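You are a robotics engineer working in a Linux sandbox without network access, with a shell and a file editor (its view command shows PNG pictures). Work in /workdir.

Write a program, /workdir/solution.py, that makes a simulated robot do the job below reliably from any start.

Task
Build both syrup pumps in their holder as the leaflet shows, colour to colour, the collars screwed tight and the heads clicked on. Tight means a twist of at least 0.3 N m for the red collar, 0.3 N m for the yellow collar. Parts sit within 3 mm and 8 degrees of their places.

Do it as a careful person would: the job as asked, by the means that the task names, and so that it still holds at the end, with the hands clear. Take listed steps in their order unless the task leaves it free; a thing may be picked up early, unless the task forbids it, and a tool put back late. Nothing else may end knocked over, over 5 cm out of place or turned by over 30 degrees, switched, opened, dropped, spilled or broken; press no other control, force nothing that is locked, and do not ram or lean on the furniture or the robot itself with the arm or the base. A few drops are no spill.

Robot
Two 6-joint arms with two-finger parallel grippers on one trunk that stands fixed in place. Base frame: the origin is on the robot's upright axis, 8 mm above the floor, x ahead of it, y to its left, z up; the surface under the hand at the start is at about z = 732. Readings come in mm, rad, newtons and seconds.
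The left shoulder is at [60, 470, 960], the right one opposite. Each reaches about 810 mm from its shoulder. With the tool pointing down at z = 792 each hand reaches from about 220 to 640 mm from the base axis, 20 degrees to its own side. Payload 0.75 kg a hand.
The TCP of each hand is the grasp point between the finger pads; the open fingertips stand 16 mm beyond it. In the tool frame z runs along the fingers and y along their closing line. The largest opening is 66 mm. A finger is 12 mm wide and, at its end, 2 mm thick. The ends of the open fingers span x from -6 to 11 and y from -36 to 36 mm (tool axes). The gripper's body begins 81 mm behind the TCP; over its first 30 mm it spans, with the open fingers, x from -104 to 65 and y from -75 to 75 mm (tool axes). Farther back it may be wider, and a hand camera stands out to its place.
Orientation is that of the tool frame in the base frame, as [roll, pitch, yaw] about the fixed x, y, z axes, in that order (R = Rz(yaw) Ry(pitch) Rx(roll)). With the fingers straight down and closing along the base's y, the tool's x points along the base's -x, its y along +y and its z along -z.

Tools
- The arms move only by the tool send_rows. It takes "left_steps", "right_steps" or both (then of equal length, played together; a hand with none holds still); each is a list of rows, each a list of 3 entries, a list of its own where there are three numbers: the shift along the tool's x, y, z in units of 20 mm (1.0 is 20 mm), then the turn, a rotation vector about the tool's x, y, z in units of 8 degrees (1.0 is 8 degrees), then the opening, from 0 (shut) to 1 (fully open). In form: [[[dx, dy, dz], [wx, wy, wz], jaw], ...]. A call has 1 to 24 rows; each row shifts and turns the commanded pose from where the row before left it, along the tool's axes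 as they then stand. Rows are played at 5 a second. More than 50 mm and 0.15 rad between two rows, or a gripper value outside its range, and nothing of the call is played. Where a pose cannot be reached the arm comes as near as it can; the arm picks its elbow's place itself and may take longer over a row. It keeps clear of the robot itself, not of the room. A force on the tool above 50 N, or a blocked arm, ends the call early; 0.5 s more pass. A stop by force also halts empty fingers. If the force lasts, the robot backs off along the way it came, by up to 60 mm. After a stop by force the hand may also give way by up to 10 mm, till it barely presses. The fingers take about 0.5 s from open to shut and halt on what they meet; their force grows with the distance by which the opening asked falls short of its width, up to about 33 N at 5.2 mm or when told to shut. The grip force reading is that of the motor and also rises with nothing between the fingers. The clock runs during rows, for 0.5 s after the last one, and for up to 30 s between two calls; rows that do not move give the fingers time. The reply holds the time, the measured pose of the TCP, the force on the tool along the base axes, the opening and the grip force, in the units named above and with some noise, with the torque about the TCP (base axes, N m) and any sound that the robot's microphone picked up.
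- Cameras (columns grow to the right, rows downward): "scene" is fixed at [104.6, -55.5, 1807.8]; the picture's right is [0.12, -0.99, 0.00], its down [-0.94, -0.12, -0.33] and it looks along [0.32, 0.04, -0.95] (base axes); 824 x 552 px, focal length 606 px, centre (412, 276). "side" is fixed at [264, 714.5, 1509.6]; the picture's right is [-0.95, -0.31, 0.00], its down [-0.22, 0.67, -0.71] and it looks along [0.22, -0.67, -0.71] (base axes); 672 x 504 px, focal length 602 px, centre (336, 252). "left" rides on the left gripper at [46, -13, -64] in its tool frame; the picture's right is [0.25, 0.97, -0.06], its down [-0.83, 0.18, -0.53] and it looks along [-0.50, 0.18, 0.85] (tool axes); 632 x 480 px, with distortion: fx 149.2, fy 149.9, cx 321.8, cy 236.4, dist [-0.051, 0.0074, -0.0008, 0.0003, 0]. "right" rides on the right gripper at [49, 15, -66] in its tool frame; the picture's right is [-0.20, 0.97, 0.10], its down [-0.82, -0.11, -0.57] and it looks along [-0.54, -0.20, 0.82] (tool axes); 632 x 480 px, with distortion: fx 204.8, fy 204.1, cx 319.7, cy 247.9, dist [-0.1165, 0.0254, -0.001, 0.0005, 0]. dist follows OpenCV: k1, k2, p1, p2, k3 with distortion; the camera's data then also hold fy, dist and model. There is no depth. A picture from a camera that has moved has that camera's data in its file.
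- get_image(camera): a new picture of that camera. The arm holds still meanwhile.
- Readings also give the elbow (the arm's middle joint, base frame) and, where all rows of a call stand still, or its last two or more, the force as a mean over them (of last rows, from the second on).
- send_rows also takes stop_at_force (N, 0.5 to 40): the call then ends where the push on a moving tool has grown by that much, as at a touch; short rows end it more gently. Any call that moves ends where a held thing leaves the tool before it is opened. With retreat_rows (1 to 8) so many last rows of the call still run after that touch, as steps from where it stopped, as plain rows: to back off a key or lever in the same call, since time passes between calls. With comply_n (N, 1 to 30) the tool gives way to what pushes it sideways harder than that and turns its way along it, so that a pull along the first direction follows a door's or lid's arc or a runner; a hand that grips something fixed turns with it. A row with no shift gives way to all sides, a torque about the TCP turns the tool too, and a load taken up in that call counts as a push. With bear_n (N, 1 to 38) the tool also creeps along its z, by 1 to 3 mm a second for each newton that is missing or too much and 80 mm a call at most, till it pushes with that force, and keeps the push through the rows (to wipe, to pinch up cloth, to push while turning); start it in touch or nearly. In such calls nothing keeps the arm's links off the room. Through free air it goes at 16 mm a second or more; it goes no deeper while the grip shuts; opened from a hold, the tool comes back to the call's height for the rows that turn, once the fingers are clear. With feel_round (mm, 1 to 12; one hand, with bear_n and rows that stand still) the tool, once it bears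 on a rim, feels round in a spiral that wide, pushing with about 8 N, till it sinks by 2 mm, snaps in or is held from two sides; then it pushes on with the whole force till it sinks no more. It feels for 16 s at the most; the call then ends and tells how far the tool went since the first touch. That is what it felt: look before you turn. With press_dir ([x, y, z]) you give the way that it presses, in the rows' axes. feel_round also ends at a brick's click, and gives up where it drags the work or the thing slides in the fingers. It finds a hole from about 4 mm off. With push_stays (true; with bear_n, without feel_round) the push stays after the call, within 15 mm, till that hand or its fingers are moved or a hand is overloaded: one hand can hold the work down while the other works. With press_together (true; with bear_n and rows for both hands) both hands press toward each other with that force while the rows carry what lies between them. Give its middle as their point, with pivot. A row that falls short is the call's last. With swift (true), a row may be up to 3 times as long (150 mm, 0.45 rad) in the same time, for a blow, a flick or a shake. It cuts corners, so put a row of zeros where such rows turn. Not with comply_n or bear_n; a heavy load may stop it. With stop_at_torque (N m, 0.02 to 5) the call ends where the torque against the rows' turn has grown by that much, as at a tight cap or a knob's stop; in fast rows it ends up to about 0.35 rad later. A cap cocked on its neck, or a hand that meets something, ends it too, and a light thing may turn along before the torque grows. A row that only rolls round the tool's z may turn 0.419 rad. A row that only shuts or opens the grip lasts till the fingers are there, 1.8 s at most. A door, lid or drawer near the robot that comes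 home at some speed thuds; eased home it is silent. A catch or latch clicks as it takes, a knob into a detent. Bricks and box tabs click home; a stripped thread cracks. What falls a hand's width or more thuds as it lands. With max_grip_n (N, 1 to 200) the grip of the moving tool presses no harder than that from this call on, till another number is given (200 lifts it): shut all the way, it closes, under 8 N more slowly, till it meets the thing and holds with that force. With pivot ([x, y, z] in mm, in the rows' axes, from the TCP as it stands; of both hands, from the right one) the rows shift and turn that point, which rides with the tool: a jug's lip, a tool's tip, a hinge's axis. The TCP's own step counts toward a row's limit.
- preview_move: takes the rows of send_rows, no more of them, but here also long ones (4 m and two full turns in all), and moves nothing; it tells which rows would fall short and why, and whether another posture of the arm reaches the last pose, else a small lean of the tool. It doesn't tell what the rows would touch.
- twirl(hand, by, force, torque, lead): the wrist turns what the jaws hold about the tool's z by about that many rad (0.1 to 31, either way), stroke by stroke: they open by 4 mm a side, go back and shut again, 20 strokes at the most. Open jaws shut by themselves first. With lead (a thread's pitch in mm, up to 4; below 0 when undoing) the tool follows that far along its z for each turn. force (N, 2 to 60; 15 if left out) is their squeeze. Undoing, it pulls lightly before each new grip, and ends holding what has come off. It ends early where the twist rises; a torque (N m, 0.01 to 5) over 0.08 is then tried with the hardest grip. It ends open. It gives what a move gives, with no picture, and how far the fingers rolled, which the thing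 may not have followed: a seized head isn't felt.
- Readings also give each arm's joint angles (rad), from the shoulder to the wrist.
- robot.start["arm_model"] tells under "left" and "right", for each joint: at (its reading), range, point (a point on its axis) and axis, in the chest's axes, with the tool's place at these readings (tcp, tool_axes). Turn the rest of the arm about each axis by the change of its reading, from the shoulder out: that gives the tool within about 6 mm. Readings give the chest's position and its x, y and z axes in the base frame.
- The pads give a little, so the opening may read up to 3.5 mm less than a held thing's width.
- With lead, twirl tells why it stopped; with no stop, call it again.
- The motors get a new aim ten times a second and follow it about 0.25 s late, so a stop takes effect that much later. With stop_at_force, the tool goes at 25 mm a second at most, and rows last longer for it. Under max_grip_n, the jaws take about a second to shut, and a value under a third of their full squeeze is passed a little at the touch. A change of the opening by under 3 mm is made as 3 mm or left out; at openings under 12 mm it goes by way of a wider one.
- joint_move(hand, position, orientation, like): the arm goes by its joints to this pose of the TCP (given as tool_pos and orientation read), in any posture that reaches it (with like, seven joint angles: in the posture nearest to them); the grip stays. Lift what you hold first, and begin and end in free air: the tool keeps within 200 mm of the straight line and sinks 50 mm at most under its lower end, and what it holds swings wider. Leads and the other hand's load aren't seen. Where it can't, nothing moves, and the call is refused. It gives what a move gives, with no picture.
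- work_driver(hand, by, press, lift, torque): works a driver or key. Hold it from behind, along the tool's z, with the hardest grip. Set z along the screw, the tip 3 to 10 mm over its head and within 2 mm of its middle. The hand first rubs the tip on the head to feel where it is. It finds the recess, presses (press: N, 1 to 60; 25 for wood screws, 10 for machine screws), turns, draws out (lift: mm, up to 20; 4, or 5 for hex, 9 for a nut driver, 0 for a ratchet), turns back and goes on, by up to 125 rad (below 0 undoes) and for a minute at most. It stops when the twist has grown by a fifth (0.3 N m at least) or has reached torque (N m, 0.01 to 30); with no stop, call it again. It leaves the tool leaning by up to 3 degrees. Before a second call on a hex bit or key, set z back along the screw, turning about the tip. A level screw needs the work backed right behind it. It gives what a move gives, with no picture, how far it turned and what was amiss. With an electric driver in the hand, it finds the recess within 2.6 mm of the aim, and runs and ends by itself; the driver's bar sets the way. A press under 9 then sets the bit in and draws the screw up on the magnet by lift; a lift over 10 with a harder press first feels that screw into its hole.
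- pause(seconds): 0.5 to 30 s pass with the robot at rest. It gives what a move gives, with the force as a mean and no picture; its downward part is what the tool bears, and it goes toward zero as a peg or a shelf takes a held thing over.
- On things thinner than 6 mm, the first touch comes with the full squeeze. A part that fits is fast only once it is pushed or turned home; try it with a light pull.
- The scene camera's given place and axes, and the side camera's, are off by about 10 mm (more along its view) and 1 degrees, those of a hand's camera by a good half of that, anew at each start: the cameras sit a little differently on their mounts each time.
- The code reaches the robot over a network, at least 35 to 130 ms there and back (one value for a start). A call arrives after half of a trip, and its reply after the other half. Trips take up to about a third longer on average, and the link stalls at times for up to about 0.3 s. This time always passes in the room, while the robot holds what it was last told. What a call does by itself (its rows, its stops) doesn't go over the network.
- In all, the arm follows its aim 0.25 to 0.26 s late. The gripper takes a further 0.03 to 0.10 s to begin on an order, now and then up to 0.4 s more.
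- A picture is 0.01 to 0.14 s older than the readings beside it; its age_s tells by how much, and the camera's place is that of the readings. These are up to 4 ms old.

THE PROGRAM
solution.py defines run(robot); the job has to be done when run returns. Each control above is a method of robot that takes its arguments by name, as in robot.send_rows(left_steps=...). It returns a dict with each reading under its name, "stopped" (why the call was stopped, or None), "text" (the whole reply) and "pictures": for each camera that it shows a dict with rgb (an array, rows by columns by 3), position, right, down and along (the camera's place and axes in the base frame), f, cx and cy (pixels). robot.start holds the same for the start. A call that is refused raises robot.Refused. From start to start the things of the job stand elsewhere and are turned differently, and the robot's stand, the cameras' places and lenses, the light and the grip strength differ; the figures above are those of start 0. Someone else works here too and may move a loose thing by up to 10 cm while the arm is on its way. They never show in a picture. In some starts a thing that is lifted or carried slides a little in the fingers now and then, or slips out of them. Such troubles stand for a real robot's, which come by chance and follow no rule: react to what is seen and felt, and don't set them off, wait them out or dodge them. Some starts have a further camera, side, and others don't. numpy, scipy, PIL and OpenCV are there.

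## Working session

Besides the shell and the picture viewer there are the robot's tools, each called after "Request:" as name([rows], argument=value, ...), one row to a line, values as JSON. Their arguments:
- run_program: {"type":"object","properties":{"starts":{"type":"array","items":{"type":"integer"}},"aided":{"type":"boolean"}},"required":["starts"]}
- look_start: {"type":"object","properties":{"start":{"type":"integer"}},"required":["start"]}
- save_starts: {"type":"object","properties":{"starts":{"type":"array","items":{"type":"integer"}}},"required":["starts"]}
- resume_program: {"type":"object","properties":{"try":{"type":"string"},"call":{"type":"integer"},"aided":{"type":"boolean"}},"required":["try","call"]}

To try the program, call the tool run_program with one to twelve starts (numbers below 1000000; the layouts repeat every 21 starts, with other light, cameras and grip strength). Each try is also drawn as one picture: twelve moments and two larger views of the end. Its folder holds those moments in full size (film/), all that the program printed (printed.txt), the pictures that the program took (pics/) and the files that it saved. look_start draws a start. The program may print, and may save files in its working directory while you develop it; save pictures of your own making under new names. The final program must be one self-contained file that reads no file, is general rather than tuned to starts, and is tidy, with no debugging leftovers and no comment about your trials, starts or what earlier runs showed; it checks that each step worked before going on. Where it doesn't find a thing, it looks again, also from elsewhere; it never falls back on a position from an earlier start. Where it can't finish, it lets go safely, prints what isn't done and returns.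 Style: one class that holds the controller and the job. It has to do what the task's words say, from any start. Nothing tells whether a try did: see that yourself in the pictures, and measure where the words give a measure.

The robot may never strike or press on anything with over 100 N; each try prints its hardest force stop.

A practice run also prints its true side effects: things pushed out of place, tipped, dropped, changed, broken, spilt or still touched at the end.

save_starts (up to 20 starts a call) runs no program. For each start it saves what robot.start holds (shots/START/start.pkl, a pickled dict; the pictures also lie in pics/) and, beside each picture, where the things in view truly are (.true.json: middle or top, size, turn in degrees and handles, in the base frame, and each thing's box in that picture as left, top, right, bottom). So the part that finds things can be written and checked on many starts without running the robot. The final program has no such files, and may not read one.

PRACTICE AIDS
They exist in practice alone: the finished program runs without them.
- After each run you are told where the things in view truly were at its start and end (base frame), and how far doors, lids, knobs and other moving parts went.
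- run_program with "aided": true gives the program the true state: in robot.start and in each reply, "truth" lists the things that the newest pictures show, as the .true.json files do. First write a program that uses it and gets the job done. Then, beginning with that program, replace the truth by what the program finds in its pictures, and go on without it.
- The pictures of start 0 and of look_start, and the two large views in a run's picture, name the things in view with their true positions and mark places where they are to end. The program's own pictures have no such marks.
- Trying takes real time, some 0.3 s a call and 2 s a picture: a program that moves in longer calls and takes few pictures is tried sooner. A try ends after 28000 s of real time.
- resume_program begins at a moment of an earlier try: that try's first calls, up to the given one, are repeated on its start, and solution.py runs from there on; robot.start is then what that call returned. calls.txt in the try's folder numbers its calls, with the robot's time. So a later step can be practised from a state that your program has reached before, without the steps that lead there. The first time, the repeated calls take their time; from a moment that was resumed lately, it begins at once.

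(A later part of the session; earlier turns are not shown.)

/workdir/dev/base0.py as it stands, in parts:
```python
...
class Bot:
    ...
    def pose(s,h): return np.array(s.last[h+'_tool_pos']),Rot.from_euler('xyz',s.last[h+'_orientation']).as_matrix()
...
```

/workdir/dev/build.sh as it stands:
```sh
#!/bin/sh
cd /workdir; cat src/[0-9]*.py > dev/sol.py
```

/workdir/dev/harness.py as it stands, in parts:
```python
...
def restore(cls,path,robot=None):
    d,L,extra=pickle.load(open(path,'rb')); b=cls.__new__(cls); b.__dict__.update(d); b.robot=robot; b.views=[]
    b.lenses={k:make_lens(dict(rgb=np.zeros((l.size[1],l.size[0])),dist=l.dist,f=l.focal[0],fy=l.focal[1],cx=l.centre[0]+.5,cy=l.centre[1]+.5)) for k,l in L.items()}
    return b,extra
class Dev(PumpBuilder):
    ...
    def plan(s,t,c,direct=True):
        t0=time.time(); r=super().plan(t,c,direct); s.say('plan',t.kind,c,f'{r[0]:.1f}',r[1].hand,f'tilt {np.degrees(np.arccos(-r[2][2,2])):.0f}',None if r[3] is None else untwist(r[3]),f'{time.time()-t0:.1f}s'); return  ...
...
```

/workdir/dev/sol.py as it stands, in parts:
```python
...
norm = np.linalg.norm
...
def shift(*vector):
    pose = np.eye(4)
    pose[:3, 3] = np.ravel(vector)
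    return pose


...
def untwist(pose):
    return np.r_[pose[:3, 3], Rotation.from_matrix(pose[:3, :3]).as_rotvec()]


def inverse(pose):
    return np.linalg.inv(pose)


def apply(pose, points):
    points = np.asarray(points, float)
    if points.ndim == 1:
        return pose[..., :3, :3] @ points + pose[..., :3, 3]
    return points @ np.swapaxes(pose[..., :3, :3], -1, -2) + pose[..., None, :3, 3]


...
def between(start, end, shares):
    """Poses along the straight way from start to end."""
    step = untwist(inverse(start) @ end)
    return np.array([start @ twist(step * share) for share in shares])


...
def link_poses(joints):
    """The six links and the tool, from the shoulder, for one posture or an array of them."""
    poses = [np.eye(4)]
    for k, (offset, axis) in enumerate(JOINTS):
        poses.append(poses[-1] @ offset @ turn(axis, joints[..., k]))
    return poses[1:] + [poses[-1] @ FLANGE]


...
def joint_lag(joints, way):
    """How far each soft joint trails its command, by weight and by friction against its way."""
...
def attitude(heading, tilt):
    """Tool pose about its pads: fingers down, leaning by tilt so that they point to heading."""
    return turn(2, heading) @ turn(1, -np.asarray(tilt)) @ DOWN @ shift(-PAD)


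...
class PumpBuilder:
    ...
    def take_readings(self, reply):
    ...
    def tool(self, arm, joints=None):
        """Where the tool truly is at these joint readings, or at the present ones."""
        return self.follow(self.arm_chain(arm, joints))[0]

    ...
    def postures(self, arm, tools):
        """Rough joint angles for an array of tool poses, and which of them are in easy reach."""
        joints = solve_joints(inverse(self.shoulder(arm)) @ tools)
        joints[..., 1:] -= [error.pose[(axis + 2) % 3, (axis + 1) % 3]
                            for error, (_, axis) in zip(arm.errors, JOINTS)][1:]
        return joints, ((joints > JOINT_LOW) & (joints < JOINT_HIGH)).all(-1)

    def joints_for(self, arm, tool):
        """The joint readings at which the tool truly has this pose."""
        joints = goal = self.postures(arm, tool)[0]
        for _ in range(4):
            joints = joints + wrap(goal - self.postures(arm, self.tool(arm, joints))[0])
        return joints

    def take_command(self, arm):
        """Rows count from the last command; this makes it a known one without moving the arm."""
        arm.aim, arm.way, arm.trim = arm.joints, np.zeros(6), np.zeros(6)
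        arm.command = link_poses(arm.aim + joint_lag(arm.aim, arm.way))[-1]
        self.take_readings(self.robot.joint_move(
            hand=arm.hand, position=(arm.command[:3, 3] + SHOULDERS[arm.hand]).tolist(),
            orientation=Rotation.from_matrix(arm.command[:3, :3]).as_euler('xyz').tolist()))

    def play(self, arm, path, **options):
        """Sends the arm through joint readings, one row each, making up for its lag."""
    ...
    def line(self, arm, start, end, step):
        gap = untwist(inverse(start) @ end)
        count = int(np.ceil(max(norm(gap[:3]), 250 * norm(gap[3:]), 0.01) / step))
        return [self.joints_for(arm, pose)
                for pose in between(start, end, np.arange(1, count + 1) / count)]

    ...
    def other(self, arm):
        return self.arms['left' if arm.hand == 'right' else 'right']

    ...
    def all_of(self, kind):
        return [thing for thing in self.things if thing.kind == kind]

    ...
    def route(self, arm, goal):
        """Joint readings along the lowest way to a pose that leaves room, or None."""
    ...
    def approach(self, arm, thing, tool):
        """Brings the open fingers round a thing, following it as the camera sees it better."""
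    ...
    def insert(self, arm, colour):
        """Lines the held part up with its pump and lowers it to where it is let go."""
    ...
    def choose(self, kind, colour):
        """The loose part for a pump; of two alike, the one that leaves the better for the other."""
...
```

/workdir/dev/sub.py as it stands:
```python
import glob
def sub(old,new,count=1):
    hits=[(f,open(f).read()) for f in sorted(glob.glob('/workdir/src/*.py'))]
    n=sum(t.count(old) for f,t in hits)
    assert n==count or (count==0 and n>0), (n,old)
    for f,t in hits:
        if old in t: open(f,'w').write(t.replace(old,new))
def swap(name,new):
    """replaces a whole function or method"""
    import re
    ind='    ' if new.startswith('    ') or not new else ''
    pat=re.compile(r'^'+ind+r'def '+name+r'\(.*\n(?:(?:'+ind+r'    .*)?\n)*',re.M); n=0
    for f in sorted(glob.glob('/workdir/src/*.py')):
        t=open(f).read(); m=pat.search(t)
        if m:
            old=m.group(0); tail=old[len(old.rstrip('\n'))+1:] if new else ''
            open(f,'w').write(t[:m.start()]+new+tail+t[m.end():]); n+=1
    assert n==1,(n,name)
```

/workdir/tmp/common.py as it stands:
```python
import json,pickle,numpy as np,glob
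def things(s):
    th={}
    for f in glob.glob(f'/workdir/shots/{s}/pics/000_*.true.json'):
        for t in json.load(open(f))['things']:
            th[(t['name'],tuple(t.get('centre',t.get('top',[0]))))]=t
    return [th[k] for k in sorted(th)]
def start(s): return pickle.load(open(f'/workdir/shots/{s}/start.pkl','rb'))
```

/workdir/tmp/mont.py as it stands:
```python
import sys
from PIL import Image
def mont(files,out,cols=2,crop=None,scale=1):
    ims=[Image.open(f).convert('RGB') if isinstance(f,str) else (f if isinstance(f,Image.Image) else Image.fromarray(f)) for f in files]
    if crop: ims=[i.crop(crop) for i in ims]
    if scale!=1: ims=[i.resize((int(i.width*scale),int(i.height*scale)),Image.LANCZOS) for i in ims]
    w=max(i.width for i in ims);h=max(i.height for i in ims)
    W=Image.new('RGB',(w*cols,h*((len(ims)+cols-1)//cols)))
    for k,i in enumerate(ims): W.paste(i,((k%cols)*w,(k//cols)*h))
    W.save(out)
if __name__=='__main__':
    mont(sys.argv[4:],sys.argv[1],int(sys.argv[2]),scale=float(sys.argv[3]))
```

```bash
cd /workdir && ls runs | tail -8 && tail -25 runs/026_start0/log.txt | cut -c1-220; echo; tail -30 runs/026_start8/log.txt | cut -c1-220
```

```text
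024_start1
025_start1
026_start0
026_start13
026_start14
026_start3
026_start6
026_start8
[749 1030s]   look1 0.60 [0.6, 0.6, 0.6] collar at [492.6 -89.3  96.2] ax [ 0.3 -0.2] ERR [17.3  9.4 -0.2] moved 0.1 0.2
[751 1033s]   settle [ 0.3  0.1 -0.5] -> [ 0.3  0.1 -0.5] 0
[752 1035s]   grip 41.5 33.0
[763 1048s]   stroke right 120 9 11 6 3 0 2 0 6 5 10 9 w 41.5 off [-1.1 -0.7  0. ]
[766 1053s]   look1 0.68 [0.68] collar at [493.7 -88.8  95.6] ax [ 0.6 -0.3] ERR [17.2  9.9 -0.5] moved 1.4 0.3
[768 1056s]   grip 41.3 33.3
[779 1069s]   stroke right 120 10 5 5 3 3 2 4 4 8 6 7 w 41.4 off [0.2 0.2 0.2]
[782 1075s]   look1 0.64 [0.64, 0.6, 0.62] collar at [493.7 -88.4  94.5] ax [ 0.5 -0.5] ERR [17.2  9.6 -0.4] moved 1.1 0.3
[784 1078s]   grip 41.4 32.9
[795 1091s]   stroke right 120 10 7 6 1 1 0 3 3 6 6 6 w 41.4 off [ 0.2 -0.4 -0.3]
[798 1097s]   look1 0.50 [0.5, 0.53, 0.52] collar at [493.3 -88.5  93.5] ax [ 0.3 -0.6] ERR [17.6  9.7 -0.5] moved 1.0 1.1
[800 1099s]   grip 41.2 33.0
[811 1112s]   stroke right 120 8 11 6 5 2 -2 5 10 0 6 11 w 41.2 off [ 0.4 -1.   0.7]
[814 1118s]   look1 0.52 [0.52, 0.5, 0.53] collar at [493.5 -88.9  92. ] ax [ 0.5 -0.6] ERR [17.3  9.   0. ] moved 1.6 0.8
[816 1121s]   grip 41.0 32.8
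[827 1134s]   stroke right 120 9 7 7 6 2 -1 6 8 4 9 12 w 41.0 off [1.4 0.2 1.9]
[830 1141s]   look1 0.57 [0.57, 0.48, 0.53] collar at [494.1 -88.5  91.3] ax [ 0.5 -0.5] ERR [16.8  9.6 -0.2] moved 1.0 0.2
[832 1144s]   grip 41.0 33.1
[843 1157s]   stroke right 120 14 7 7 3 0 -1 4 7 6 9 62 w 41.0 off [-0.1  1.   1.7]
[847 1160s]   look2 0.67 [0.67] collar at [492.4 -88.9  90.7] ax [-0.6 -0.3] ERR [17.7  8.9 -0.7] moved 1.8 2.6
[847 1160s] CHECKPOINT head red
[847 1160s] plan head red -3.1 right tilt 35 None 0.1s
Stopped: row 11 steps farther than a row can; nothing moved. Not done: red head, yellow head
  [850] right hand out of reach, approached as far as the arm can: row 1 (row 1: the arm is stretched; short by 5.0 mm and 0.0 rad)
END cpu 100 MB 332

[751 1044s]   grip 38.9 32.1
[759 1054s]   stroke right 80 14 10 7 4 6 11 16 14 w 38.9 off [1.4 0.3 4.7]
[762 1058s]   look1 0.66 [0.66] collar at [534.6   4.9  84.5] ax [-0.2 -0.3] ERR [10.5 -9.9  4.3] moved 0.8 0.5
[764 1060s]   grip 37.8 32.8
[772 1070s]   stroke right 80 17 13 7 2 8 10 12 18 w 37.8 off [0.8 0.4 1.5]
[775 1074s]   look1 0.64 [0.64, 0.63, 0.68] collar at [534.4   4.4  84.1] ax [-0.2 -0.4] ERR [ 9.6 -9.3  3.7] moved 0.7 0.2
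[777 1077s]   grip 38.6 31.8
[785 1086s]   stroke right 80 17 12 4 0 9 12 14 21 w 38.6 off [0.9 0.7 0.2]
[788 1091s]   look1 0.61 [0.61, 0.63, 0.61] collar at [534.2   4.3  83.5] ax [-0.2 -0.5] ERR [ 9.8 -9.1  3.4] moved 0.7 0.4
[790 1094s]   grip 38.9 32.5
[795 1099s]   stroke right 31 17 40 53 55 53 w 38.1 off [0.1 1.4 2. ]
[799 1102s]   look2 0.62 [0.62, 0.64, 0.63] collar at [534.    4.   83.5] ax [-0.5 -0.3] ERR [10.1 -8.9  3.4] moved 0.4 0.5
[799 1102s] CHECKPOINT head red
[799 1102s] plan head red -5.8 right tilt 50 None 0.1s
[802 1110s]   look1 0.78 [0.78] head at [ 324.2 -369.2   -0. ] ax [-0.   0.5] yaw -92 ERR [ 6.5 -6.5  3.9] tyaw 178.0 moved 0.1 0.1
[804 1112s]   look1 0.65 [0.65, 0.65] head at [ 324.1 -369.3    0. ] ax [-0.   0.6] yaw -92 ERR [ 6.5 -6.4  3.9] tyaw 178.0 moved 0.1 0.2
[806 1114s]   settle [-0.   0.6  0.3] -> [-0.   0.6  0.3] 0
[807 1115s]   grip 25.5 32.2
[809 1117s]   look1 0.49 [0.49, 0.49, 0.5] head at [ 323.4 -370.8   25.7] ax [-0.   1.1] yaw -92 ERR [ 6.2 -6.   3.3] tyaw 178.0 moved 1.0 0.5
[814 1131s]   look2 0.63 [0.63, 0.63, 0.63] head at [527.5 100.5 159.1] ax [-0.2  0.4] yaw 4 ERR [10.1 -9.7  3.7] tyaw -86.0 moved 0.4 0.3
[818 1135s]   look2 0.67 [0.67] head at [527.1 101.5 147.6] ax [-0.2  0. ] yaw 4 ERR [10.5 -9.6  3.2] tyaw -86.0 moved 0.2 0.2
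[821 1138s]   settle [0.6 0.1 2.9] -> [0.1 0.  0.4] 3
[824 1141s]   lower 3.2/4N 3.2/5N 1.3/8N xy [1.  0.8]
[826 1141s]   look2 0.68 [0.68] head at [527.6 102.7 137.1] ax [-0.5 -0.5] yaw 4 ERR [10.1 -9.7  3.7] tyaw -86.0 moved 0.1 0.5
  [837] heard: snap
[837 1151s]   press -0.1/7N -1.0/8N -1.4/11N -1.4/13N -1.7/13N -2.0/15N -2.3/16N -2.6/19N -3.2/23N -3.3/22N -7.3/24N
Stopped: row 1 steps farther than a row can; nothing moved. Not done: red head, yellow head
  [839] STOP stopped in row 11 (right hand): the held thing left the tool; the commanded pose is now the measured one
  [839] stopped in row 11 (right hand): the held thing left the tool; the commanded pose is now the measured one
END cpu 84 MB 324
```

```bash
cd /workdir && cat dev/off.py | head -30; cat > tmp/u1.py <<'E'
import sys; sys.path.insert(0,'/workdir/dev')
from harness import *
b,_=restore(PumpBuilder,'runs/026_start0/ck_847.pkl')
np.set_printoptions(precision=2,suppress=True,linewidth=150)
for a in b.arms.values(): print(a.hand,b.tool(a)[:3,3],a.joints,a.aim,a.trim)
for t in b.things: print(t.kind,t.colour,t.pump,t.pose[:3,3])
part=b.choose('head','red'); m,arm,tool,st=b.plan(part,'red'); print(m,arm.hand,tool[:3,3],b.postures(arm,tool))
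o=b.other(arm); home=shift(270, 500 * o.side, 290) @ attitude(0, 0.1)
p=b.route(o,home); print(None if p is None else len(p))
p=b.route(arm,shift(55*Z)@tool); print(p); print(np.array([b.tool(arm,j)[:3,3] for j in p]))
E
OPENBLAS_NUM_THREADS=1 python tmp/u1.py; tail -5 runs/026_start0/calls.txt | cut -c1-200
```

```text
import sys,pickle,time; sys.path[:0]=['/workdir/dev','/workdir/tmp']
from sol import *
import sol
from common import things as truth_things
from mont import mont
np.set_printoptions(precision=2,suppress=True,linewidth=200)
SC={0: 1.048, 1: 1.07, 2: 1.009, 3: 1.048, 4: 0.961, 5: 1.04, 6: 0.93, 7: 0.943, 8: 0.974, 9: 0.952, 10: 1.0, 11: 0.978, 12: 0.939, 13: 1.035, 14: 0.935, 15: 1.07, 16: 0.957, 17: 0.97, 18: 1.057, 19: 1.022, 20: 1.078}
class Fake:
    def __init__(s,L):
        s.L=L; rd=dict(L[0]['read']); pics={}
        for c in ('scene','left','right'):
            d=next(d for d in L if d['cam']==c); pics[c]=d
            if c!='scene': rd.update({k:v for k,v in d['read'].items() if k.startswith(c)})
        s.start=dict(rd,pictures=pics,text='')
    def get_image(s,camera): return {'pictures':{camera:s.cur}}
def load(path,cls=None):
    L=pickle.load(open(path+'/log.pkl','rb')); r=Fake(L); b=(cls or PumpBuilder)(r); V=[]
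    for d in L:
        if d['cam']=='side': continue
        r.cur=d; b.take_readings(dict(d['read'],text='')); v=b.snap(d['cam']); V.append(v)
    return b,V,[t for d in L for t in d['truth']]
def truth(s,extra=()):
    T=[]
    for t in list(truth_things(s%21))+list(extra):
        if not any(u['name']==t['name'] and norm(np.subtract(u['centre'],t['centre'])[:2])<15 for u in T): T.append(t)
    return T
def unopp(im): return np.clip(cv2.transform(im,np.linalg.inv(OPPONENT))*1.25,0,255).astype(np.uint8)
def overlay(b,v,wanted=None,k=1,box=None):
    d,seen=b.sight(v,wanted or b.things); im=cv2.resize(unopp(v.image),None,fx=k,fy=k,interpolation=cv2.INTER_CUBIC)
    for o in seen:
left [271.63 499.23 302.14] [ 0.16 -0.52  2.15  0.03  1.38  0.17] [ 0.17 -0.52  2.15  0.03  1.38  0.17] [-0.  0.  0.  0. -0. -0.]
right [491.76 -87.6  176.76] [ 0.88  0.8   0.92 -0.56  1.27  1.27] [ 0.88  0.8   0.92 -0.55  1.26  1.26] [-0.    0.01 -0.01 -0.    0.    0.  ]
holder red None [498.38 -36.86   0.53]
rack None None [ 581.11 -366.55   -0.02]
rack None None [449.43 237.27   0.32]
leaflet None None [699.22  24.32   1.99]
bottle red red [505.66  16.28   4.79]
bottle yellow yellow [494.34 -89.26   4.62]
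collar red red [504.67  15.54  90.12]
collar yellow yellow [492.43 -88.87  90.74]
head red None [322.96 -24.73   0.62]
head yellow None [562.87 302.52   0.3 ]
barrel None red [504.39  14.84  12.65]
barrel None yellow [493.84 -88.39  12.69]
plunger None red [504.22  15.95  95.94]
plunger None yellow [492.6  -88.3   96.02]
ball None red [504.66  14.94  49.61]
ball None yellow [493.5  -88.76  49.88]
spring None red [504.15  15.06  64.27]
spring None yellow [493.47 -88.16  64.71]
-3.1151262520667338 right [326.31 -26.07  27.31] (array([ 0.82,  1.11,  0.87,  0.53,  1.48, -2.13]), np.True_)
5
[[ 0.88  0.8   0.92 -0.55  1.26  1.26]
 [ 0.88  0.79  0.89 -0.54  1.3   1.24]
 [ 0.88  0.78  0.84 -0.53  1.35  1.21]
 [ 0.88  0.78  0.78 -0.53  1.4   1.18]
 [ 0.88  0.78  0.78 -0.53  1.4   1.18]
 [ 0.88  0.78  0.78 -0.51  1.41  1.14]
 [ 0.88  0.78  0.78 -0.5   1.42  1.1 ]
 [ 0.88  0.78  0.78 -0.48  1.42  1.06]
 [ 0.88  0.78  0.77 -0.47  1.43  1.02]
 [ 0.88  0.79  0.77 -0.45  1.43  0.98]
 [ 0.88  0.79  0.77 -0.44  1.44  0.94]
 [ 0.88  0.79  0.77 -0.43  1.45  0.9 ]
 [ 0.87  0.79  0.76 -0.41  1.45  0.86]
 [ 0.87  0.79  0.76 -0.4   1.46  0.82]
 [ 0.87  0.79  0.76 -0.38  1.47  0.78]
 [ 0.87  0.8   0.76 -0.37  1.47  0.74]
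 [ 0.87  0.8   0.75 -0.36  1.48  0.7 ]
 [ 0.87  0.8   0.75 -0.34  1.49  0.66]
 [ 0.87  0.8   0.75 -0.33  1.49  0.62]
 [ 0.87  0.8   0.74 -0.31  1.5   0.58]
 [ 0.87  0.8   0.74 -0.3   1.51  0.54]
 [ 0.87  0.8   0.74 -0.28  1.51  0.5 ]
 [ 0.87  0.81  0.74 -0.27  1.52  0.46]
 [ 0.87  0.81  0.73 -0.26  1.52  0.42]
 [ 0.86  0.81  0.73 -0.24  1.53  0.38]
 [ 0.86  0.81  0.73 -0.23  1.54  0.34]
 [ 0.86  0.81  0.73 -0.21  1.54  0.3 ]
 [ 0.86  0.81  0.72 -0.2   1.55  0.26]
 [ 0.86  0.82  0.72 -0.19  1.56  0.22]
 [ 0.86  0.82  0.72 -0.17  1.56  0.18]
 [ 0.86  0.82  0.72 -0.16  1.57  0.14]
 [ 0.86  0.82  0.71 -0.14  1.58  0.1 ]
 [ 0.86  0.82  0.71 -0.13  1.58  0.06]
 [ 0.86  0.82  0.71 -0.11  1.59  0.02]
 [ 0.86  0.83  0.71 -0.1   1.6  -0.02]
 [ 0.86  0.83  0.7  -0.09  1.6  -0.06]
 [ 0.85  0.83  0.7  -0.07  1.61 -0.1 ]
 [ 0.85  0.83  0.7  -0.06  1.61 -0.14]
 [ 0.85  0.83  0.7  -0.04  1.62 -0.18]
 [ 0.85  0.83  0.69 -0.03  1.63 -0.22]
 [ 0.85  0.84  0.69 -0.02  1.63 -0.26]
 [ 0.85  0.84  0.69 -0.    1.64 -0.3 ]
 [ 0.85  0.84  0.68  0.01  1.65 -0.34]
 [ 0.85  0.84  0.68  0.03  1.65 -0.38]
 [ 0.85  0.84  0.68  0.04  1.66 -0.42]
 [ 0.85  0.84  0.68  0.06  1.67 -0.46]
 [ 0.85  0.85  0.67  0.07  1.67 -0.5 ]
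 [ 0.85  0.85  0.67  0.08  1.68 -0.54]
 [ 0.85  0.85  0.67  0.1   1.69 -0.58]
 [ 0.84  0.85  0.67  0.11  1.69 -0.62]
 [ 0.84  0.85  0.66  0.13  1.7  -0.66]
 [ 0.84  0.85  0.66  0.14  1.7  -0.7 ]
 [ 0.84  0.85  0.66  0.15  1.71 -0.74]
 [ 0.84  0.86  0.66  0.17  1.72 -0.78]
 [ 0.84  0.86  0.65  0.18  1.72 -0.82]
 [ 0.84  0.86  0.65  0.2   1.73 -0.86]
 [ 0.84  0.86  0.65  0.21  1.74 -0.9 ]
 [ 0.84  0.86  0.65  0.23  1.74 -0.94]
 [ 0.84  0.86  0.64  0.24  1.75 -0.98]
 [ 0.84  0.87  0.64  0.25  1.76 -1.02]
 [ 0.84  0.87  0.64  0.27  1.76 -1.06]
 [ 0.83  0.87  0.63  0.28  1.77 -1.1 ]
 [ 0.83  0.87  0.63  0.3   1.78 -1.14]
 [ 0.83  0.87  0.63  0.31  1.78 -1.18]
 [ 0.83  0.87  0.63  0.32  1.79 -1.22]
 [ 0.83  0.88  0.62  0.34  1.8  -1.26]
 [ 0.83  0.88  0.62  0.35  1.8  -1.3 ]
 [ 0.83  0.88  0.62  0.37  1.81 -1.34]
 [ 0.83  0.88  0.62  0.38  1.81 -1.38]
 [ 0.83  0.88  0.61  0.4   1.82 -1.42]
 [ 0.83  0.88  0.61  0.41  1.83 -1.46]
 [ 0.83  0.89  0.61  0.42  1.83 -1.5 ]
 [ 0.83  0.89  0.61  0.44  1.84 -1.54]
 [ 0.83  0.89  0.6   0.45  1.85 -1.58]
 [ 0.82  0.89  0.6   0.47  1.85 -1.62]
 [ 0.82  0.89  0.6   0.48  1.86 -1.66]
 [ 0.82  0.89  0.6   0.5   1.87 -1.7 ]
 [ 0.82  0.9   0.59  0.51  1.87 -1.74]
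 [ 0.82  0.9   0.59  0.52  1.88 -1.78]
 [ 0.82  0.9   0.59  0.54  1.89 -1.82]
 [ 0.82  0.9   0.59  0.55  1.89 -1.86]
 [ 0.82  0.89  0.66  0.54  1.84 -1.9 ]
 [ 0.82  0.9   0.72  0.54  1.79 -1.93]
 [ 0.82  0.9   0.76  0.53  1.74 -1.96]
 [ 0.82  0.92  0.8   0.53  1.7  -1.99]
 [ 0.82  0.94  0.83  0.53  1.66 -2.01]
 [ 0.82  0.96  0.85  0.53  1.62 -2.03]
 [ 0.82  0.98  0.86  0.53  1.59 -2.05]
 [ 0.82  1.01  0.87  0.53  1.56 -2.07]]
[[491.73 -87.73 176.5 ]
 [491.73 -87.73 194.33]
 [491.73 -87.73 212.17]
 [491.73 -87.73 230.  ]
 [491.73 -87.73 230.  ]
 [489.74 -87.18 228.42]
 [487.73 -86.6  226.87]
 [485.7  -86.01 225.36]
 [483.65 -85.39 223.89]
 [481.59 -84.76 222.46]
 [479.5  -84.1  221.07]
 [477.4  -83.43 219.71]
 [475.29 -82.74 218.39]
 [473.16 -82.03 217.12]
 [471.01 -81.3  215.88]
 [468.85 -80.55 214.68]
 [466.67 -79.79 213.53]
 [464.48 -79.01 212.42]
 [462.28 -78.22 211.34]
 [460.06 -77.41 210.31]
 [457.84 -76.59 209.33]
 [455.6  -75.76 208.38]
 [453.35 -74.91 207.48]
 [451.1  -74.05 206.62]
 [448.83 -73.17 205.81]
 [446.56 -72.29 205.04]
 [444.27 -71.4  204.31]
 [441.99 -70.49 203.63]
 [439.69 -69.58 202.99]
 [437.39 -68.66 202.4 ]
 [435.08 -67.73 201.85]
 [432.77 -66.79 201.35]
 [430.45 -65.85 200.89]
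 [428.13 -64.9  200.48]
 [425.81 -63.95 200.12]
 [423.49 -62.99 199.8 ]
 [421.16 -62.03 199.52]
 [418.83 -61.06 199.29]
 [416.51 -60.1  199.11]
 [414.18 -59.13 198.97]
 [411.85 -58.16 198.87]
 [409.53 -57.19 198.82]
 [407.21 -56.22 198.82]
 [404.89 -55.25 198.86]
 [402.57 -54.28 198.95]
 [400.26 -53.31 199.09]
 [397.95 -52.35 199.26]
 [395.65 -51.39 199.49]
 [393.36 -50.44 199.75]
 [391.07 -49.49 200.07]
 [388.79 -48.54 200.42]
 [386.51 -47.6  200.82]
 [384.24 -46.67 201.27]
 [381.99 -45.75 201.76]
 [379.74 -44.84 202.29]
 [377.5  -43.93 202.86]
 [375.27 -43.04 203.48]
 [373.05 -42.15 204.14]
 [370.85 -41.28 204.84]
 [368.66 -40.41 205.58]
 [366.48 -39.56 206.37]
 [364.31 -38.73 207.19]
 [362.16 -37.9  208.06]
 [360.02 -37.09 208.96]
 [357.89 -36.3  209.91]
 [355.78 -35.52 210.89]
 [353.69 -34.75 211.92]
 [351.61 -34.01 212.98]
 [349.55 -33.28 214.08]
 [347.51 -32.57 215.21]
 [345.49 -31.87 216.38]
 [343.48 -31.2  217.59]
 [341.49 -30.54 218.84]
 [339.52 -29.91 220.12]
 [337.57 -29.29 221.43]
 [335.64 -28.7  222.78]
 [333.73 -28.13 224.16]
 [331.84 -27.58 225.57]
 [329.98 -27.05 227.02]
 [328.13 -26.55 228.49]
 [326.31 -26.07 230.  ]
 [326.31 -26.07 211.54]
 [326.31 -26.07 193.08]
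 [326.31 -26.07 174.61]
 [326.31 -26.07 156.15]
 [326.31 -26.07 137.69]
 [326.31 -26.07 119.23]
 [326.31 -26.07 100.77]
 [326.31 -26.07  82.31]]
846 1159.8 s get_image
847 1159.8 s get_image
848 1165.7 s send_rows
849 1167.1 s send_rows
850 1169.3 s send_rows
```

```bash
cd /workdir && cat > tmp/u1.py <<'E'
import sys; sys.path.insert(0,'/workdir/dev')
from harness import *
b,_=restore(PumpBuilder,'runs/026_start0/ck_847.pkl')
np.set_printoptions(precision=3,suppress=True,linewidth=150)
part=b.choose('head','red'); m,arm,tool,st=b.plan(part,'red')
class R:
    def send_rows(s,**k):
        for r in list(k.values())[0]: print(round(norm(r[0])*20,1),round(norm(r[1])*np.radians(8),3),np.array(r[1])*np.radians(8))
        raise SystemExit
b.robot=R(); b.approach(arm,part,tool)
E
OPENBLAS_NUM_THREADS=1 python tmp/u1.py
```

```text
5.2 0.005 [ 0.     0.002 -0.004]
14.0 0.002 [0.001 0.001 0.001]
23.0 0.003 [0.001 0.001 0.003]
10.3 0.084 [ 0.026  0.039 -0.07 ]
7.4 0.111 [-0.004  0.042 -0.103]
7.3 0.111 [-0.009  0.041 -0.103]
7.3 0.111 [-0.014  0.04  -0.103]
7.2 0.111 [-0.018  0.038 -0.103]
7.1 0.111 [-0.022  0.035 -0.103]
7.1 0.111 [-0.026  0.032 -0.103]
7.0 0.111 [-0.029  0.029 -0.103]
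6.9 0.111 [-0.032  0.026 -0.103]
6.9 0.111 [-0.034  0.022 -0.103]
6.8 0.111 [-0.036  0.018 -0.103]
6.8 0.111 [-0.038  0.014 -0.103]
6.7 0.111 [-0.039  0.01  -0.104]
6.6 0.111 [-0.039  0.006 -0.104]
6.6 0.111 [-0.039  0.001 -0.104]
6.5 0.111 [-0.039 -0.003 -0.104]
6.4 0.111 [-0.038 -0.007 -0.104]
6.4 0.111 [-0.037 -0.01  -0.104]
6.3 0.111 [-0.036 -0.014 -0.104]
6.3 0.111 [-0.034 -0.017 -0.104]
6.2 0.111 [-0.032 -0.02  -0.104]
```

```bash
cd /workdir && cat > tmp/u1.py <<'E'
import sys; sys.path.insert(0,'/workdir/dev')
from harness import *
b,_=restore(PumpBuilder,'runs/026_start0/ck_847.pkl')
np.set_printoptions(precision=3,suppress=True,linewidth=150)
part=b.choose('head','red'); m,arm,tool,st=b.plan(part,'red')
class R:
    def send_rows(s,**k):
        print(list(k)[0],[(round(norm(r[0])*20),round(norm(r[1])*np.radians(8),2).item()) for r in list(k.values())[0]]); return {'stopped':None}
    def get_image(s,**k): raise SystemExit
b.take_readings=lambda r: setattr(b,'reply',r)
b.robot=R(); b.approach(arm,part,tool)
E
OPENBLAS_NUM_THREADS=1 python tmp/u1.py; ls runs/026_start0; cat runs/026_start0/printed.txt | tail -5
```

```text
right_steps [(5, 0.0), (14, 0.0), (23, 0.0), (10, 0.08), (7, 0.11), (7, 0.11), (7, 0.11), (7, 0.11), (7, 0.11), (7, 0.11), (7, 0.11), (7, 0.11), (7, 0.11), (7, 0.11), (7, 0.11), (7, 0.11), (7, 0.11), (7, 0.11), (7, 0.11), (6, 0.11), (6, 0.11), (6, 0.11), (6, 0.11), (6, 0.11)]
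right_steps [(6, 0.11), (6, 0.11), (6, 0.11), (6, 0.11), (6, 0.11), (6, 0.11), (6, 0.11), (6, 0.11), (5, 0.11), (24, 0.02), (53, 0.03), (34, 0.0), (22, 0.0), (12, 0.01), (5, 0.0), (2, 0.0)]
calls.txt
ck_171.pkl
ck_201.pkl
ck_242.pkl
ck_304.pkl
ck_345.pkl
ck_378.pkl
ck_39.pkl
ck_428.pkl
ck_469.pkl
ck_508.pkl
ck_547.pkl
ck_706.pkl
ck_847.pkl
film
film.png
log.txt
pics
printed.txt
solution.py
v
```

```bash
cd /workdir && grep -n -v "find\|stroke\|settle\|grip " runs/026_start8/log.txt | cut -c1-190 | awk '/CHECKPOINT/{p=($0~/red/)} p' | grep -v "look1" | head -80
```

```text
20:[39 85s] CHECKPOINT bottle red
21:[39 85s] plan spring red -14.2 right tilt 45 [360.   0.   0.   0.   0.   0.] 0.3s
27:[56 140s]   look2 0.00 [0.0, 0.0, 0.19] spring at [360.9  -0.5  36.4] ax [-0.1 -0.3] ERR [10.1 -7.5  5.5] moved 0.0 0.0
28:red pump: the spring has shifted in the fingers; trying again
29:[64 159s]   look2 0.66 [0.66] spring at [349.2 120.2  36.7] ax [-0.2 -1.8] ERR [10.8 -6.7  4.9] moved 0.7 1.5
30:[67 162s]   look2 0.50 [0.5, 0.51, 0.51] spring at [347.8 118.4  12.4] ax [-0.3 -0.3] ERR [11.2 -6.4  5.2] moved 0.4 0.2
31:[71 166s]   lower 1.3/3N 1.3/4N 1.2/5N xy [0.7 1.3]
32:[75 169s]   look2 0.52 [0.52, 0.52, 0.53] spring at [348.3 120.7  -0.2] ax [-0.1 -0.1] ERR [10.8 -7.7  4.7] moved 1.1 0.2
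33:[75 169s] plan bottle red -1.2 left tilt 15 None 0.1s
39:[94 201s]   look2 0.70 [0.7] bottle at [527.2 100.3  59.7] ax [ 0.  -0.2] yaw 94 ERR [10.8 -9.2  4.5] tyaw 4.0 moved 0.5 0.3
40:[98 204s]   look2 0.66 [0.66] bottle at [527.7 100.4  42.3] ax [-0.2  0. ] yaw 94 ERR [10.4 -9.4  3.9] tyaw 4.0 moved 0.1 0.1
42:[107 214s]   lower 28.5/2N 24.5/6N 18.5/1N 11.1/2N 4.6/2N 1.4/2N 1.4/2N 0.3/5N xy [-0.5  0.6]
43:[109 214s]   look2 0.73 [0.73] bottle at [527.1 101.8   4.3] ax [-0.1 -0.2] yaw 94 ERR [11.  -9.6  3.9] tyaw 3.0 moved 0.3 0.2
44:[113 218s]   look2 0.83 [0.83] bottle at [527.8 102.    3.6] ax [-0.7 -0.4] yaw 94 ERR [ 9.8 -9.7  4.6] tyaw 4.0 moved 1.0 0.7
58:[142 256s] CHECKPOINT barrel red
59:[142 256s] plan barrel red -1.6 left tilt 20 None 0.1s
60:[142 256s] plan barrel yellow -2.7 right tilt 35 None 0.1s
61:[142 256s] plan barrel red -5.1 right tilt 55 None 0.1s
62:[142 256s] plan barrel yellow -2.9 left tilt 40 None 0.1s
63:[142 256s] plan barrel red -1.6 left tilt 20 None 0.1s
69:[156 284s]   look2 0.62 [0.62, 0.63, 0.62] barrel at [526.  102.2 119.6] ax [ 0.4 -0.5] ERR [10.7 -9.7  4.4] moved 0.5 1.0
70:[160 287s]   look2 0.60 [0.6, 0.62, 0.61] barrel at [526.2 101.5  98.1] ax [ 0.2 -0.3] ERR [10.7 -9.2  3.9] moved 0.3 0.4
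72:[173 301s]   lower 75.3/2N 66.1/3N 55.7/3N 44.6/2N 34.6/2N 23.9/2N 13.4/4N 3.7/2N 1.0/5N xy [ 0.6 -1. ]
73:[175 301s]   look2 0.40 [0.4, 0.36, 0.39] barrel at [528.2 100.9  12.6] ax [ 0.1 -0.1] ERR [10.7 -8.8  3.5] moved 0.8 0.2
74:[179 305s]   look2 0.61 [0.61, 0.66] barrel at [527.6 101.   11.7] ax [-1.   0.3] ERR [10.2 -9.2  4.3] moved 1.0 1.2
88:[217 354s] CHECKPOINT ball red
89:[217 354s] plan ball red -4.3 right tilt 50 None 0.1s
90:[217 354s] plan ball yellow -2.4 left tilt 35 None 0.1s
91:[217 354s] plan ball red -1.1 left tilt 15 None 0.1s
92:[217 354s] plan ball yellow -1.9 right tilt 30 None 0.1s
93:[217 354s] plan ball red -1.1 left tilt 15 None 0.1s
99:[240 388s]   look2 0.75 [0.75] ball at [526.9 101.8 132.4] ax [ 0.1 -0.1] ERR [10.1 -8.8  4.6] moved 0.3 0.4
100:[244 391s]   look2 0.54 [0.54, 0.55, 0.61] ball at [524.3 100.9 109. ] ax [ 0.4 -0.5] ERR [ 9.7 -8.8  5.1] moved 0.3 0.2
102:[247 394s]   lower -1.4/-1N xy [-0.9 -0.1]
103:[249 394s]   look2 0.49 [0.49, 0.5, 0.53] ball at [525.4 100.7 105.7] ax [ 0.1 -0.1] ERR [ 9.6 -8.7  5.5] moved 0.3 0.0
118:[288 439s] CHECKPOINT spring red
119:[288 439s] plan spring red -1.3 left tilt 15 None 0.1s
120:[288 439s] plan spring yellow -2.4 left tilt 35 None 0.1s
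121:[288 439s] plan spring red -1.1 left tilt 20 None 0.1s
122:[288 439s] plan spring yellow -2.0 right tilt 30 None 0.1s
123:[288 439s] plan spring red -1.1 left tilt 20 None 0.1s
129:[305 470s]   look2 0.48 [0.27, 0.48, 0.52] spring at [527.1 101.2 140.2] ax [-0.6 -0.1] ERR [10.1 -8.2  4.2] moved 3.4 0.3
130:[309 473s]   look2 0.52 [0.52, 0.59, 0.59] spring at [524.7 102.1 109.6] ax [ 0.1 -1.2] ERR [11.3 -8.8  3.8] moved 1.1 1.1
132:[315 479s]   lower 3.5/2N -0.5/2N xy [-0.9 -0.7]
133:[317 479s]   look2 0.21 [0.21, 0.21, 0.21] spring at [526.  100.   96.2] ax [0.1 0. ] ERR [11.  -8.   4.2] moved 0.1 0.1
148:[351 519s] CHECKPOINT plunger red
149:[351 519s] plan plunger red -1.6 left tilt 25 None 0.1s
150:[351 519s] plan plunger yellow -2.4 right tilt 35 None 0.1s
151:[351 519s] plan plunger red -4.4 right tilt 50 None 0.1s
152:[351 519s] plan plunger yellow -2.2 left tilt 35 None 0.1s
153:[351 519s] plan plunger red -1.6 left tilt 25 None 0.1s
159:[374 554s]   look2 0.81 [0.81] plunger at [523.9 103.1 128.5] ax [ 0.6 -0.5] ERR [10.8 -8.9  4. ] moved 1.1 0.5
160:[378 557s]   look2 0.71 [0.71] plunger at [525.8 100.5 112.8] ax [-0.1  0.2] ERR [11.3 -9.6  3.8] moved 0.4 0.5
162:[390 569s]   lower 16.0/2N 6.3/2N 0.6/4N xy [0.  0.5]
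163:[392 569s]   look2 0.75 [0.75] plunger at [526.  101.9  89.8] ax [-0.1 -0.1] ERR [11.1 -9.9  3.8] moved 0.2 0.1
164:[396 572s]   look2 0.84 [0.84] plunger at [526.  102.1  89.4] ax [-0.7  0.4] ERR [11.3 -9.3  4.1] moved 0.4 0.8
178:[433 619s] CHECKPOINT collar red
179:[433 619s] plan collar red -1.5 left tilt 20 None 0.1s
185:[449 651s]   look2 0.72 [0.72] collar at [525.4 101.6 164.9] ax [ 0.8 -0.3] ERR [10.4 -9.5  4.2] moved 0.2 0.8
186:[453 655s]   look2 0.70 [0.7] collar at [525.6 101.5 120.1] ax [0.6 0. ] ERR [11.3 -9.5  4. ] moved 0.1 0.1
188:[464 665s]   lower 19.6/2N 8.9/2N 0.4/6N xy [ 0.6 -0.1]
189:[466 665s]   look2 0.58 [0.58, 0.58, 0.59] collar at [527.  101.7  90.7] ax [ 0.2 -0.4] ERR [11.  -9.6  4.4] moved 0.1 0.3
190:[470 669s]   look2 0.76 [0.76] collar at [527.7 102.   91.2] ax [-0.2  0.1] ERR [ 11.3 -10.    2.9] moved 1.0 0.7
217:[598 845s]   look2 0.77 [0.77] collar at [526.8 101.4  83.7] ax [-0.   0.4] ERR [11.2 -9.5  3.4] moved 0.4 1.2
270:[799 1102s] CHECKPOINT head red
271:[799 1102s] plan head red -5.8 right tilt 50 None 0.1s
277:[814 1131s]   look2 0.63 [0.63, 0.63, 0.63] head at [527.5 100.5 159.1] ax [-0.2  0.4] yaw 4 ERR [10.1 -9.7  3.7] tyaw -86.0 moved 0.4 0.3
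278:[818 1135s]   look2 0.67 [0.67] head at [527.1 101.5 147.6] ax [-0.2  0. ] yaw 4 ERR [10.5 -9.6  3.2] tyaw -86.0 moved 0.2 0.2
280:[824 1141s]   lower 3.2/4N 3.2/5N 1.3/8N xy [1.  0.8]
281:[826 1141s]   look2 0.68 [0.68] head at [527.6 102.7 137.1] ax [-0.5 -0.5] yaw 4 ERR [10.1 -9.7  3.7] tyaw -86.0 moved 0.1 0.5
282:  [837] heard: snap
283:[837 1151s]   press -0.1/7N -1.0/8N -1.4/11N -1.4/13N -1.7/13N -2.0/15N -2.3/16N -2.6/19N -3.2/23N -3.3/22N -7.3/24N
284:Stopped: row 1 steps farther than a row can; nothing moved. Not done: red head, yellow head
285:  [839] STOP stopped in row 11 (right hand): the held thing left the tool; the commanded pose is now the measured one
286:  [839] stopped in row 11 (right hand): the held thing left the tool; the commanded pose is now the measured one
287:END cpu 84 MB 324
```

```bash
cd /workdir && cat > tmp/e1.py <<'E'
import sys; sys.path.insert(0,'/workdir/dev')
from sub import sub, swap
swap('play','''    def play(self, arm, path, **options):
        """Sends the arm through joint readings, making up for its lag."""
        rows = []
        for joints in path:
            change = joints - arm.aim
            arm.aim, arm.way = joints, np.where(abs(change) > 2e-4, np.sign(change), arm.way)
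            goal = link_poses(joints + joint_lag(joints, arm.way) + arm.trim)[-1]
            for command in stations(arm.command, goal, 48):
                step, arm.command = untwist(inverse(arm.command) @ command), command
                rows.append([(step[:3] / 20).tolist(), (step[3:] / np.radians(8)).tolist(),
                             float(arm.opening / 66)])
        for start in range(0, len(rows), 24):
            self.take_readings(self.robot.send_rows(
                **{f'{arm.hand}_steps': rows[start:start + 24]}, **options))
            stopped = self.reply['stopped']
            if stopped:
                self.take_command(arm)
                raise RuntimeError(stopped)
''')
swap('line','''    def line(self, arm, start, end, step):
        return [self.joints_for(arm, pose) for pose in stations(start, end, step)]
''')
sub('''def yaw_of(pose):''','''def stations(start, end, step):
    """Poses from after start to end that are at most step apart, a turn counting as an arc."""
    gap = untwist(inverse(start) @ end)
    count = int(max(norm(gap[:3]), 330 * norm(gap[3:])) / step) + 1
    return between(start, end, np.arange(1, count + 1) / count)


def yaw_of(pose):''')
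E
python tmp/e1.py; sh dev/build.sh; grep -n "find\|scale" runs/026_start6/log.txt | cut -c1-150 | head -40; python - <<'E'
import sys; sys.path.insert(0,'/workdir/dev')
from off import *
for t in truth_things(6): print(t['name'],t['centre'],t.get('size'))
E
```

```text
1:[39 85s] find 0.68 holder at [457.   21.7   0.1] ax [0. 0.]
2:[39 85s] find 0.65 rack at [ 583.  -179.5    0.3] ax [-0.2 -0.1] ERR [18.  11.5 -6.2]
3:[39 85s] find 0.77 rack at [454.2 292.4  -0.4] ax [ 0. -0.] ERR [10.8 15.6 -4.1]
4:[39 85s] find 1.00 leaflet at [642.2 155.7   2. ] ax [0. 0.] ERR [47.  10.9  1.9]
5:[39 85s] find 0.78 bottle at [364.5 389.8  -0.2] ax [-0.  -0.3] yaw 24 ERR [ 9.5 15.5 -3.5] tyaw 115.0
6:[39 85s] find 0.47 bottle at [ 405.6 -411.7    0.4] ax [-0.1  0.2] yaw 43 ERR [15.5  7.6 -3.7] tyaw -47.0
7:[39 85s] find 0.87 collar at [403.6 -42.6  -0.1] ax [-0.  0.] ERR [12.4 12.6 -3.6]
8:[39 85s] find 0.75 collar at [333.   14.7   0.2] ax [ 0.1 -0. ] ERR [11.  12.3 -3.9]
9:[39 85s] find 0.78 head at [215.   99.2   0.3] ax [0.1 0. ] yaw -147 ERR [10.9 12.3 -4.3] tyaw 123.0
10:[39 85s] find 0.86 head at [583.4  10.2   0. ] ax [-0.  -0.1] yaw 110 ERR [14.4 14.1 -3.1] tyaw 22.0
11:[39 85s] find 0.79 barrel at [551.4 184.3   0.1] ax [ 0.1 -0. ] ERR [11.5 16.7 -2. ]
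12:[39 85s] find 0.47 barrel at [ 335.5 -136.8   -0.4] ax [ 0.  -0.1] ERR [12.5 11.9 -1.6]
13:[39 85s] find 0.75 plunger at [ 457.3 -285.8    0.1] ax [-0.1  0. ] ERR [14.7 11.8 -2.9]
14:[39 85s] find 0.00 plunger MISSING
15:[39 85s] find 0.73 ball at [443.6 213.8  18.9] ax [ 0. -0.] ERR [10.4 15.2 -4.1]
16:[39 85s] find 0.00 ball MISSING
17:[39 85s] find 0.58 spring at [498.9 167.9  -0.3] ax [0. 0.] ERR [11.1 16.1 -2. ]
18:[39 85s] find 0.50 spring at [698.7 -59.8   7.1] ax [-29.6  60.4] ERR [-220.   -41.    -1.8]
19:[91 246s] find 0.59 plunger at [277.9  56.4  -0.6] ax [0.  0.1] ERR [ 7.1 14.6  0.4]
20:[91 246s] find 0.00 ball MISSING
21:[91 246s] scale 0.93 red
79:[253 491s] find 0.00 ball MISSING
80:[305 624s] find 0.00 ball MISSING
81:[354 746s] find 0.00 ball MISSING
drying rack [465.0, 308.0, 750.0] [214.0, 65.0, 32.0]
drying rack [601.0, -168.0, 750.0] [214.0, 65.0, 32.0]
mango bottle [421.0, -404.0, 778.0] [47.0, 47.0, 88.0]
pump barrel [348.0, -125.0, 780.0] [29.0, 27.0, 91.0]
pump barrel [563.0, 201.0, 780.0] [29.0, 27.0, 91.0]
pump plunger [285.0, 71.0, 758.0] [16.0, 16.0, 48.0]
pump plunger [472.0, -274.0, 758.0] [16.0, 16.0, 48.0]
pump spring [472.0, -89.0, 742.0] [16.0, 15.0, 28.0]
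pump spring [510.0, 184.0, 748.0] [16.0, 15.0, 28.0]
red collar [416.0, -30.0, 747.0] [38.0, 38.0, 26.0]
red pump head [236.0, 118.0, 744.0] [26.0, 51.0, 21.0]
strawberry bottle [374.0, 405.0, 778.0] [47.0, 47.0, 88.0]
valve ball [454.0, 229.0, 757.0] [11.0, 11.0, 11.0]
valve ball [613.0, -89.0, 757.0] [11.0, 11.0, 11.0]
yellow collar [344.0, 27.0, 747.0] [38.0, 38.0, 26.0]
yellow pump head [602.0, 13.0, 744.0] [26.0, 51.0, 21.0]
```

```bash
cd /workdir && cat dev/show.py; ls runs/026_start6/v | grep jpg | sort -n | head -30 | tr '\n' ' '; python - <<'E'
import sys; sys.path.insert(0,'/workdir/dev')
from harness import *
import glob
b,_=restore(PumpBuilder,'runs/026_start6/ck_91.pkl')
for t in b.all_of('rack'): print(t.pose[:3,3],np.degrees(yaw_of(t.pose)),apply(t.pose,b.scale*85*X))
E
```

```text
import sys; sys.path.insert(0,'/workdir/dev')
from harness import *
import glob
# show.py half RUN:kind:n1,n2r,n3p ... : crops around the held/nearest thing (r raw, p overlay before absorbing, h hues)
os.system('rm -f /workdir/tmp/a.png'); half=int(sys.argv[1]); ims=[]
for arg in sys.argv[2:]:
  run,kind,ns=arg.split(':'); run=glob.glob('/workdir/runs/'+run.replace('_','*start'))[0]
  for n in ns.split(','):
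    mode=n.lstrip('0123456789'); n=int(n.rstrip('rph')); n=min((int(f[:-4]) for f in os.listdir(run+'/v')),key=lambda m:abs(m-n-.1))
    b,v=load_view(run,n); W=b.landmarks()
    if mode=='': R=b.absorb(v,W); print(n,v.camera,' '.join(f'{o.thing.kind[:4]}{o.score:.2f}/{b.likeness(v,o):.2f}/{o.length:.0f}' for o in R if o.thing.kind==kind))
    k=max(1,round(180/half)) if half else 1
    im=cv2.resize(np.clip(v.rgb*(120/np.percentile(v.rgb,70)),0,255).astype(np.uint8),None,fx=k,fy=k,interpolation=cv2.INTER_CUBIC) if mode=='r' else overlay(b,v,b.things+b.fingers(v),k=k)
    if mode=='h': im=cv2.resize(np.uint8([(0,0,255),(255,0,0),(255,255,0),(160,110,50),(0,0,0),(255,255,255),(90,120,140)])[v.hues],None,fx=k,fy=k,interpolation=cv2.INTER_NEAREST)
    if half:
        C=b.camera_pose(v); t=min(b.all_of(kind) or [t for t in b.missing if t.kind==kind],key=lambda t:min(norm(b.pose_of(t)[:3,3]-b.tool(a)[:3,3]) for a in b.arms.values() if a.held or norm(b.tool(a)[:2,3]-(270,500*a.side))>60))
        u=np.clip(project(v.lens,apply(inverse(C)@b.pose_of(t),model(t.kind,t.colour).middle*b.scale*(1.4 if kind in('barrel','bottle') else 1))),half,v.lens.size-half).astype(int)
        im=im[(u[1]-half)*k:(u[1]+half)*k,(u[0]-half)*k:(u[0]+half)*k]
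    ims.append(im)
mont(ims,'/workdir/tmp/a.png',min(len(ims),4 if half else 2))
5.jpg 7.jpg 9.jpg 11.jpg 13.jpg 15.jpg 17.jpg 19.jpg 21.jpg 24.jpg 26.jpg 28.jpg 30.jpg 32.jpg 34.jpg 36.jpg 38.jpg 40.jpg 42.jpg 45.jpg 48.jpg 50.jpg 53.jpg 56.jpg 59.jpg 62.jpg 65.jpg 68.jpg 71.jpg 74.jpg [ 591.12 -185.38    0.04] -98.90584434222619 [ 578.88 -263.49   -0.03]
[458.84 290.45  -0.09] -98.58344908177615 [447.04 212.28  -0.12]
```

Request:
look_start(start=6)

```text
time_s: 0.0
left_tool_pos: [322.4, 142.1, 998.8]
left_orientation: [3.129, -0.012, 3.138]
left_contact_force: [0.1, 0.0, -0.8]
left_wrist_torque: [0.02, 0.0, -0.01]
left_grip_width: 66.1
left_grasp_force: 0.1
left_joint angles: [0.894, 0.229, 0.0, 1.477, 0.002, 1.454, 0.89]
left_elbow: [139.1, 372.0, 1239.2]
right_tool_pos: [341.5, -83.3, 974.8]
right_orientation: [-3.128, -0.011, -3.138]
right_contact_force: [-0.3, -0.3, -0.1]
right_wrist_torque: [-0.03, 0.0, 0.02]
right_grip_width: 66.1
right_grasp_force: 0.1
right_joint angles: [0.941, 0.449, 0.0, 1.223, 0.0, 1.489, 0.935]
right_elbow: [168.1, -322.0, 1205.0]
chest position: [0.0, -0.0, 960.0]
chest axes: [[1.0, -0.0004, 0.0], [0.0004, 1.0, 0.0], [0.0, 0.0, 1.0]]
pictures: runs/027_start6/pics/000_scene.png, runs/027_start6/pics/000_right.png, runs/027_start6/pics/000_left.png, runs/027_start6/pics/000_side.png
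```

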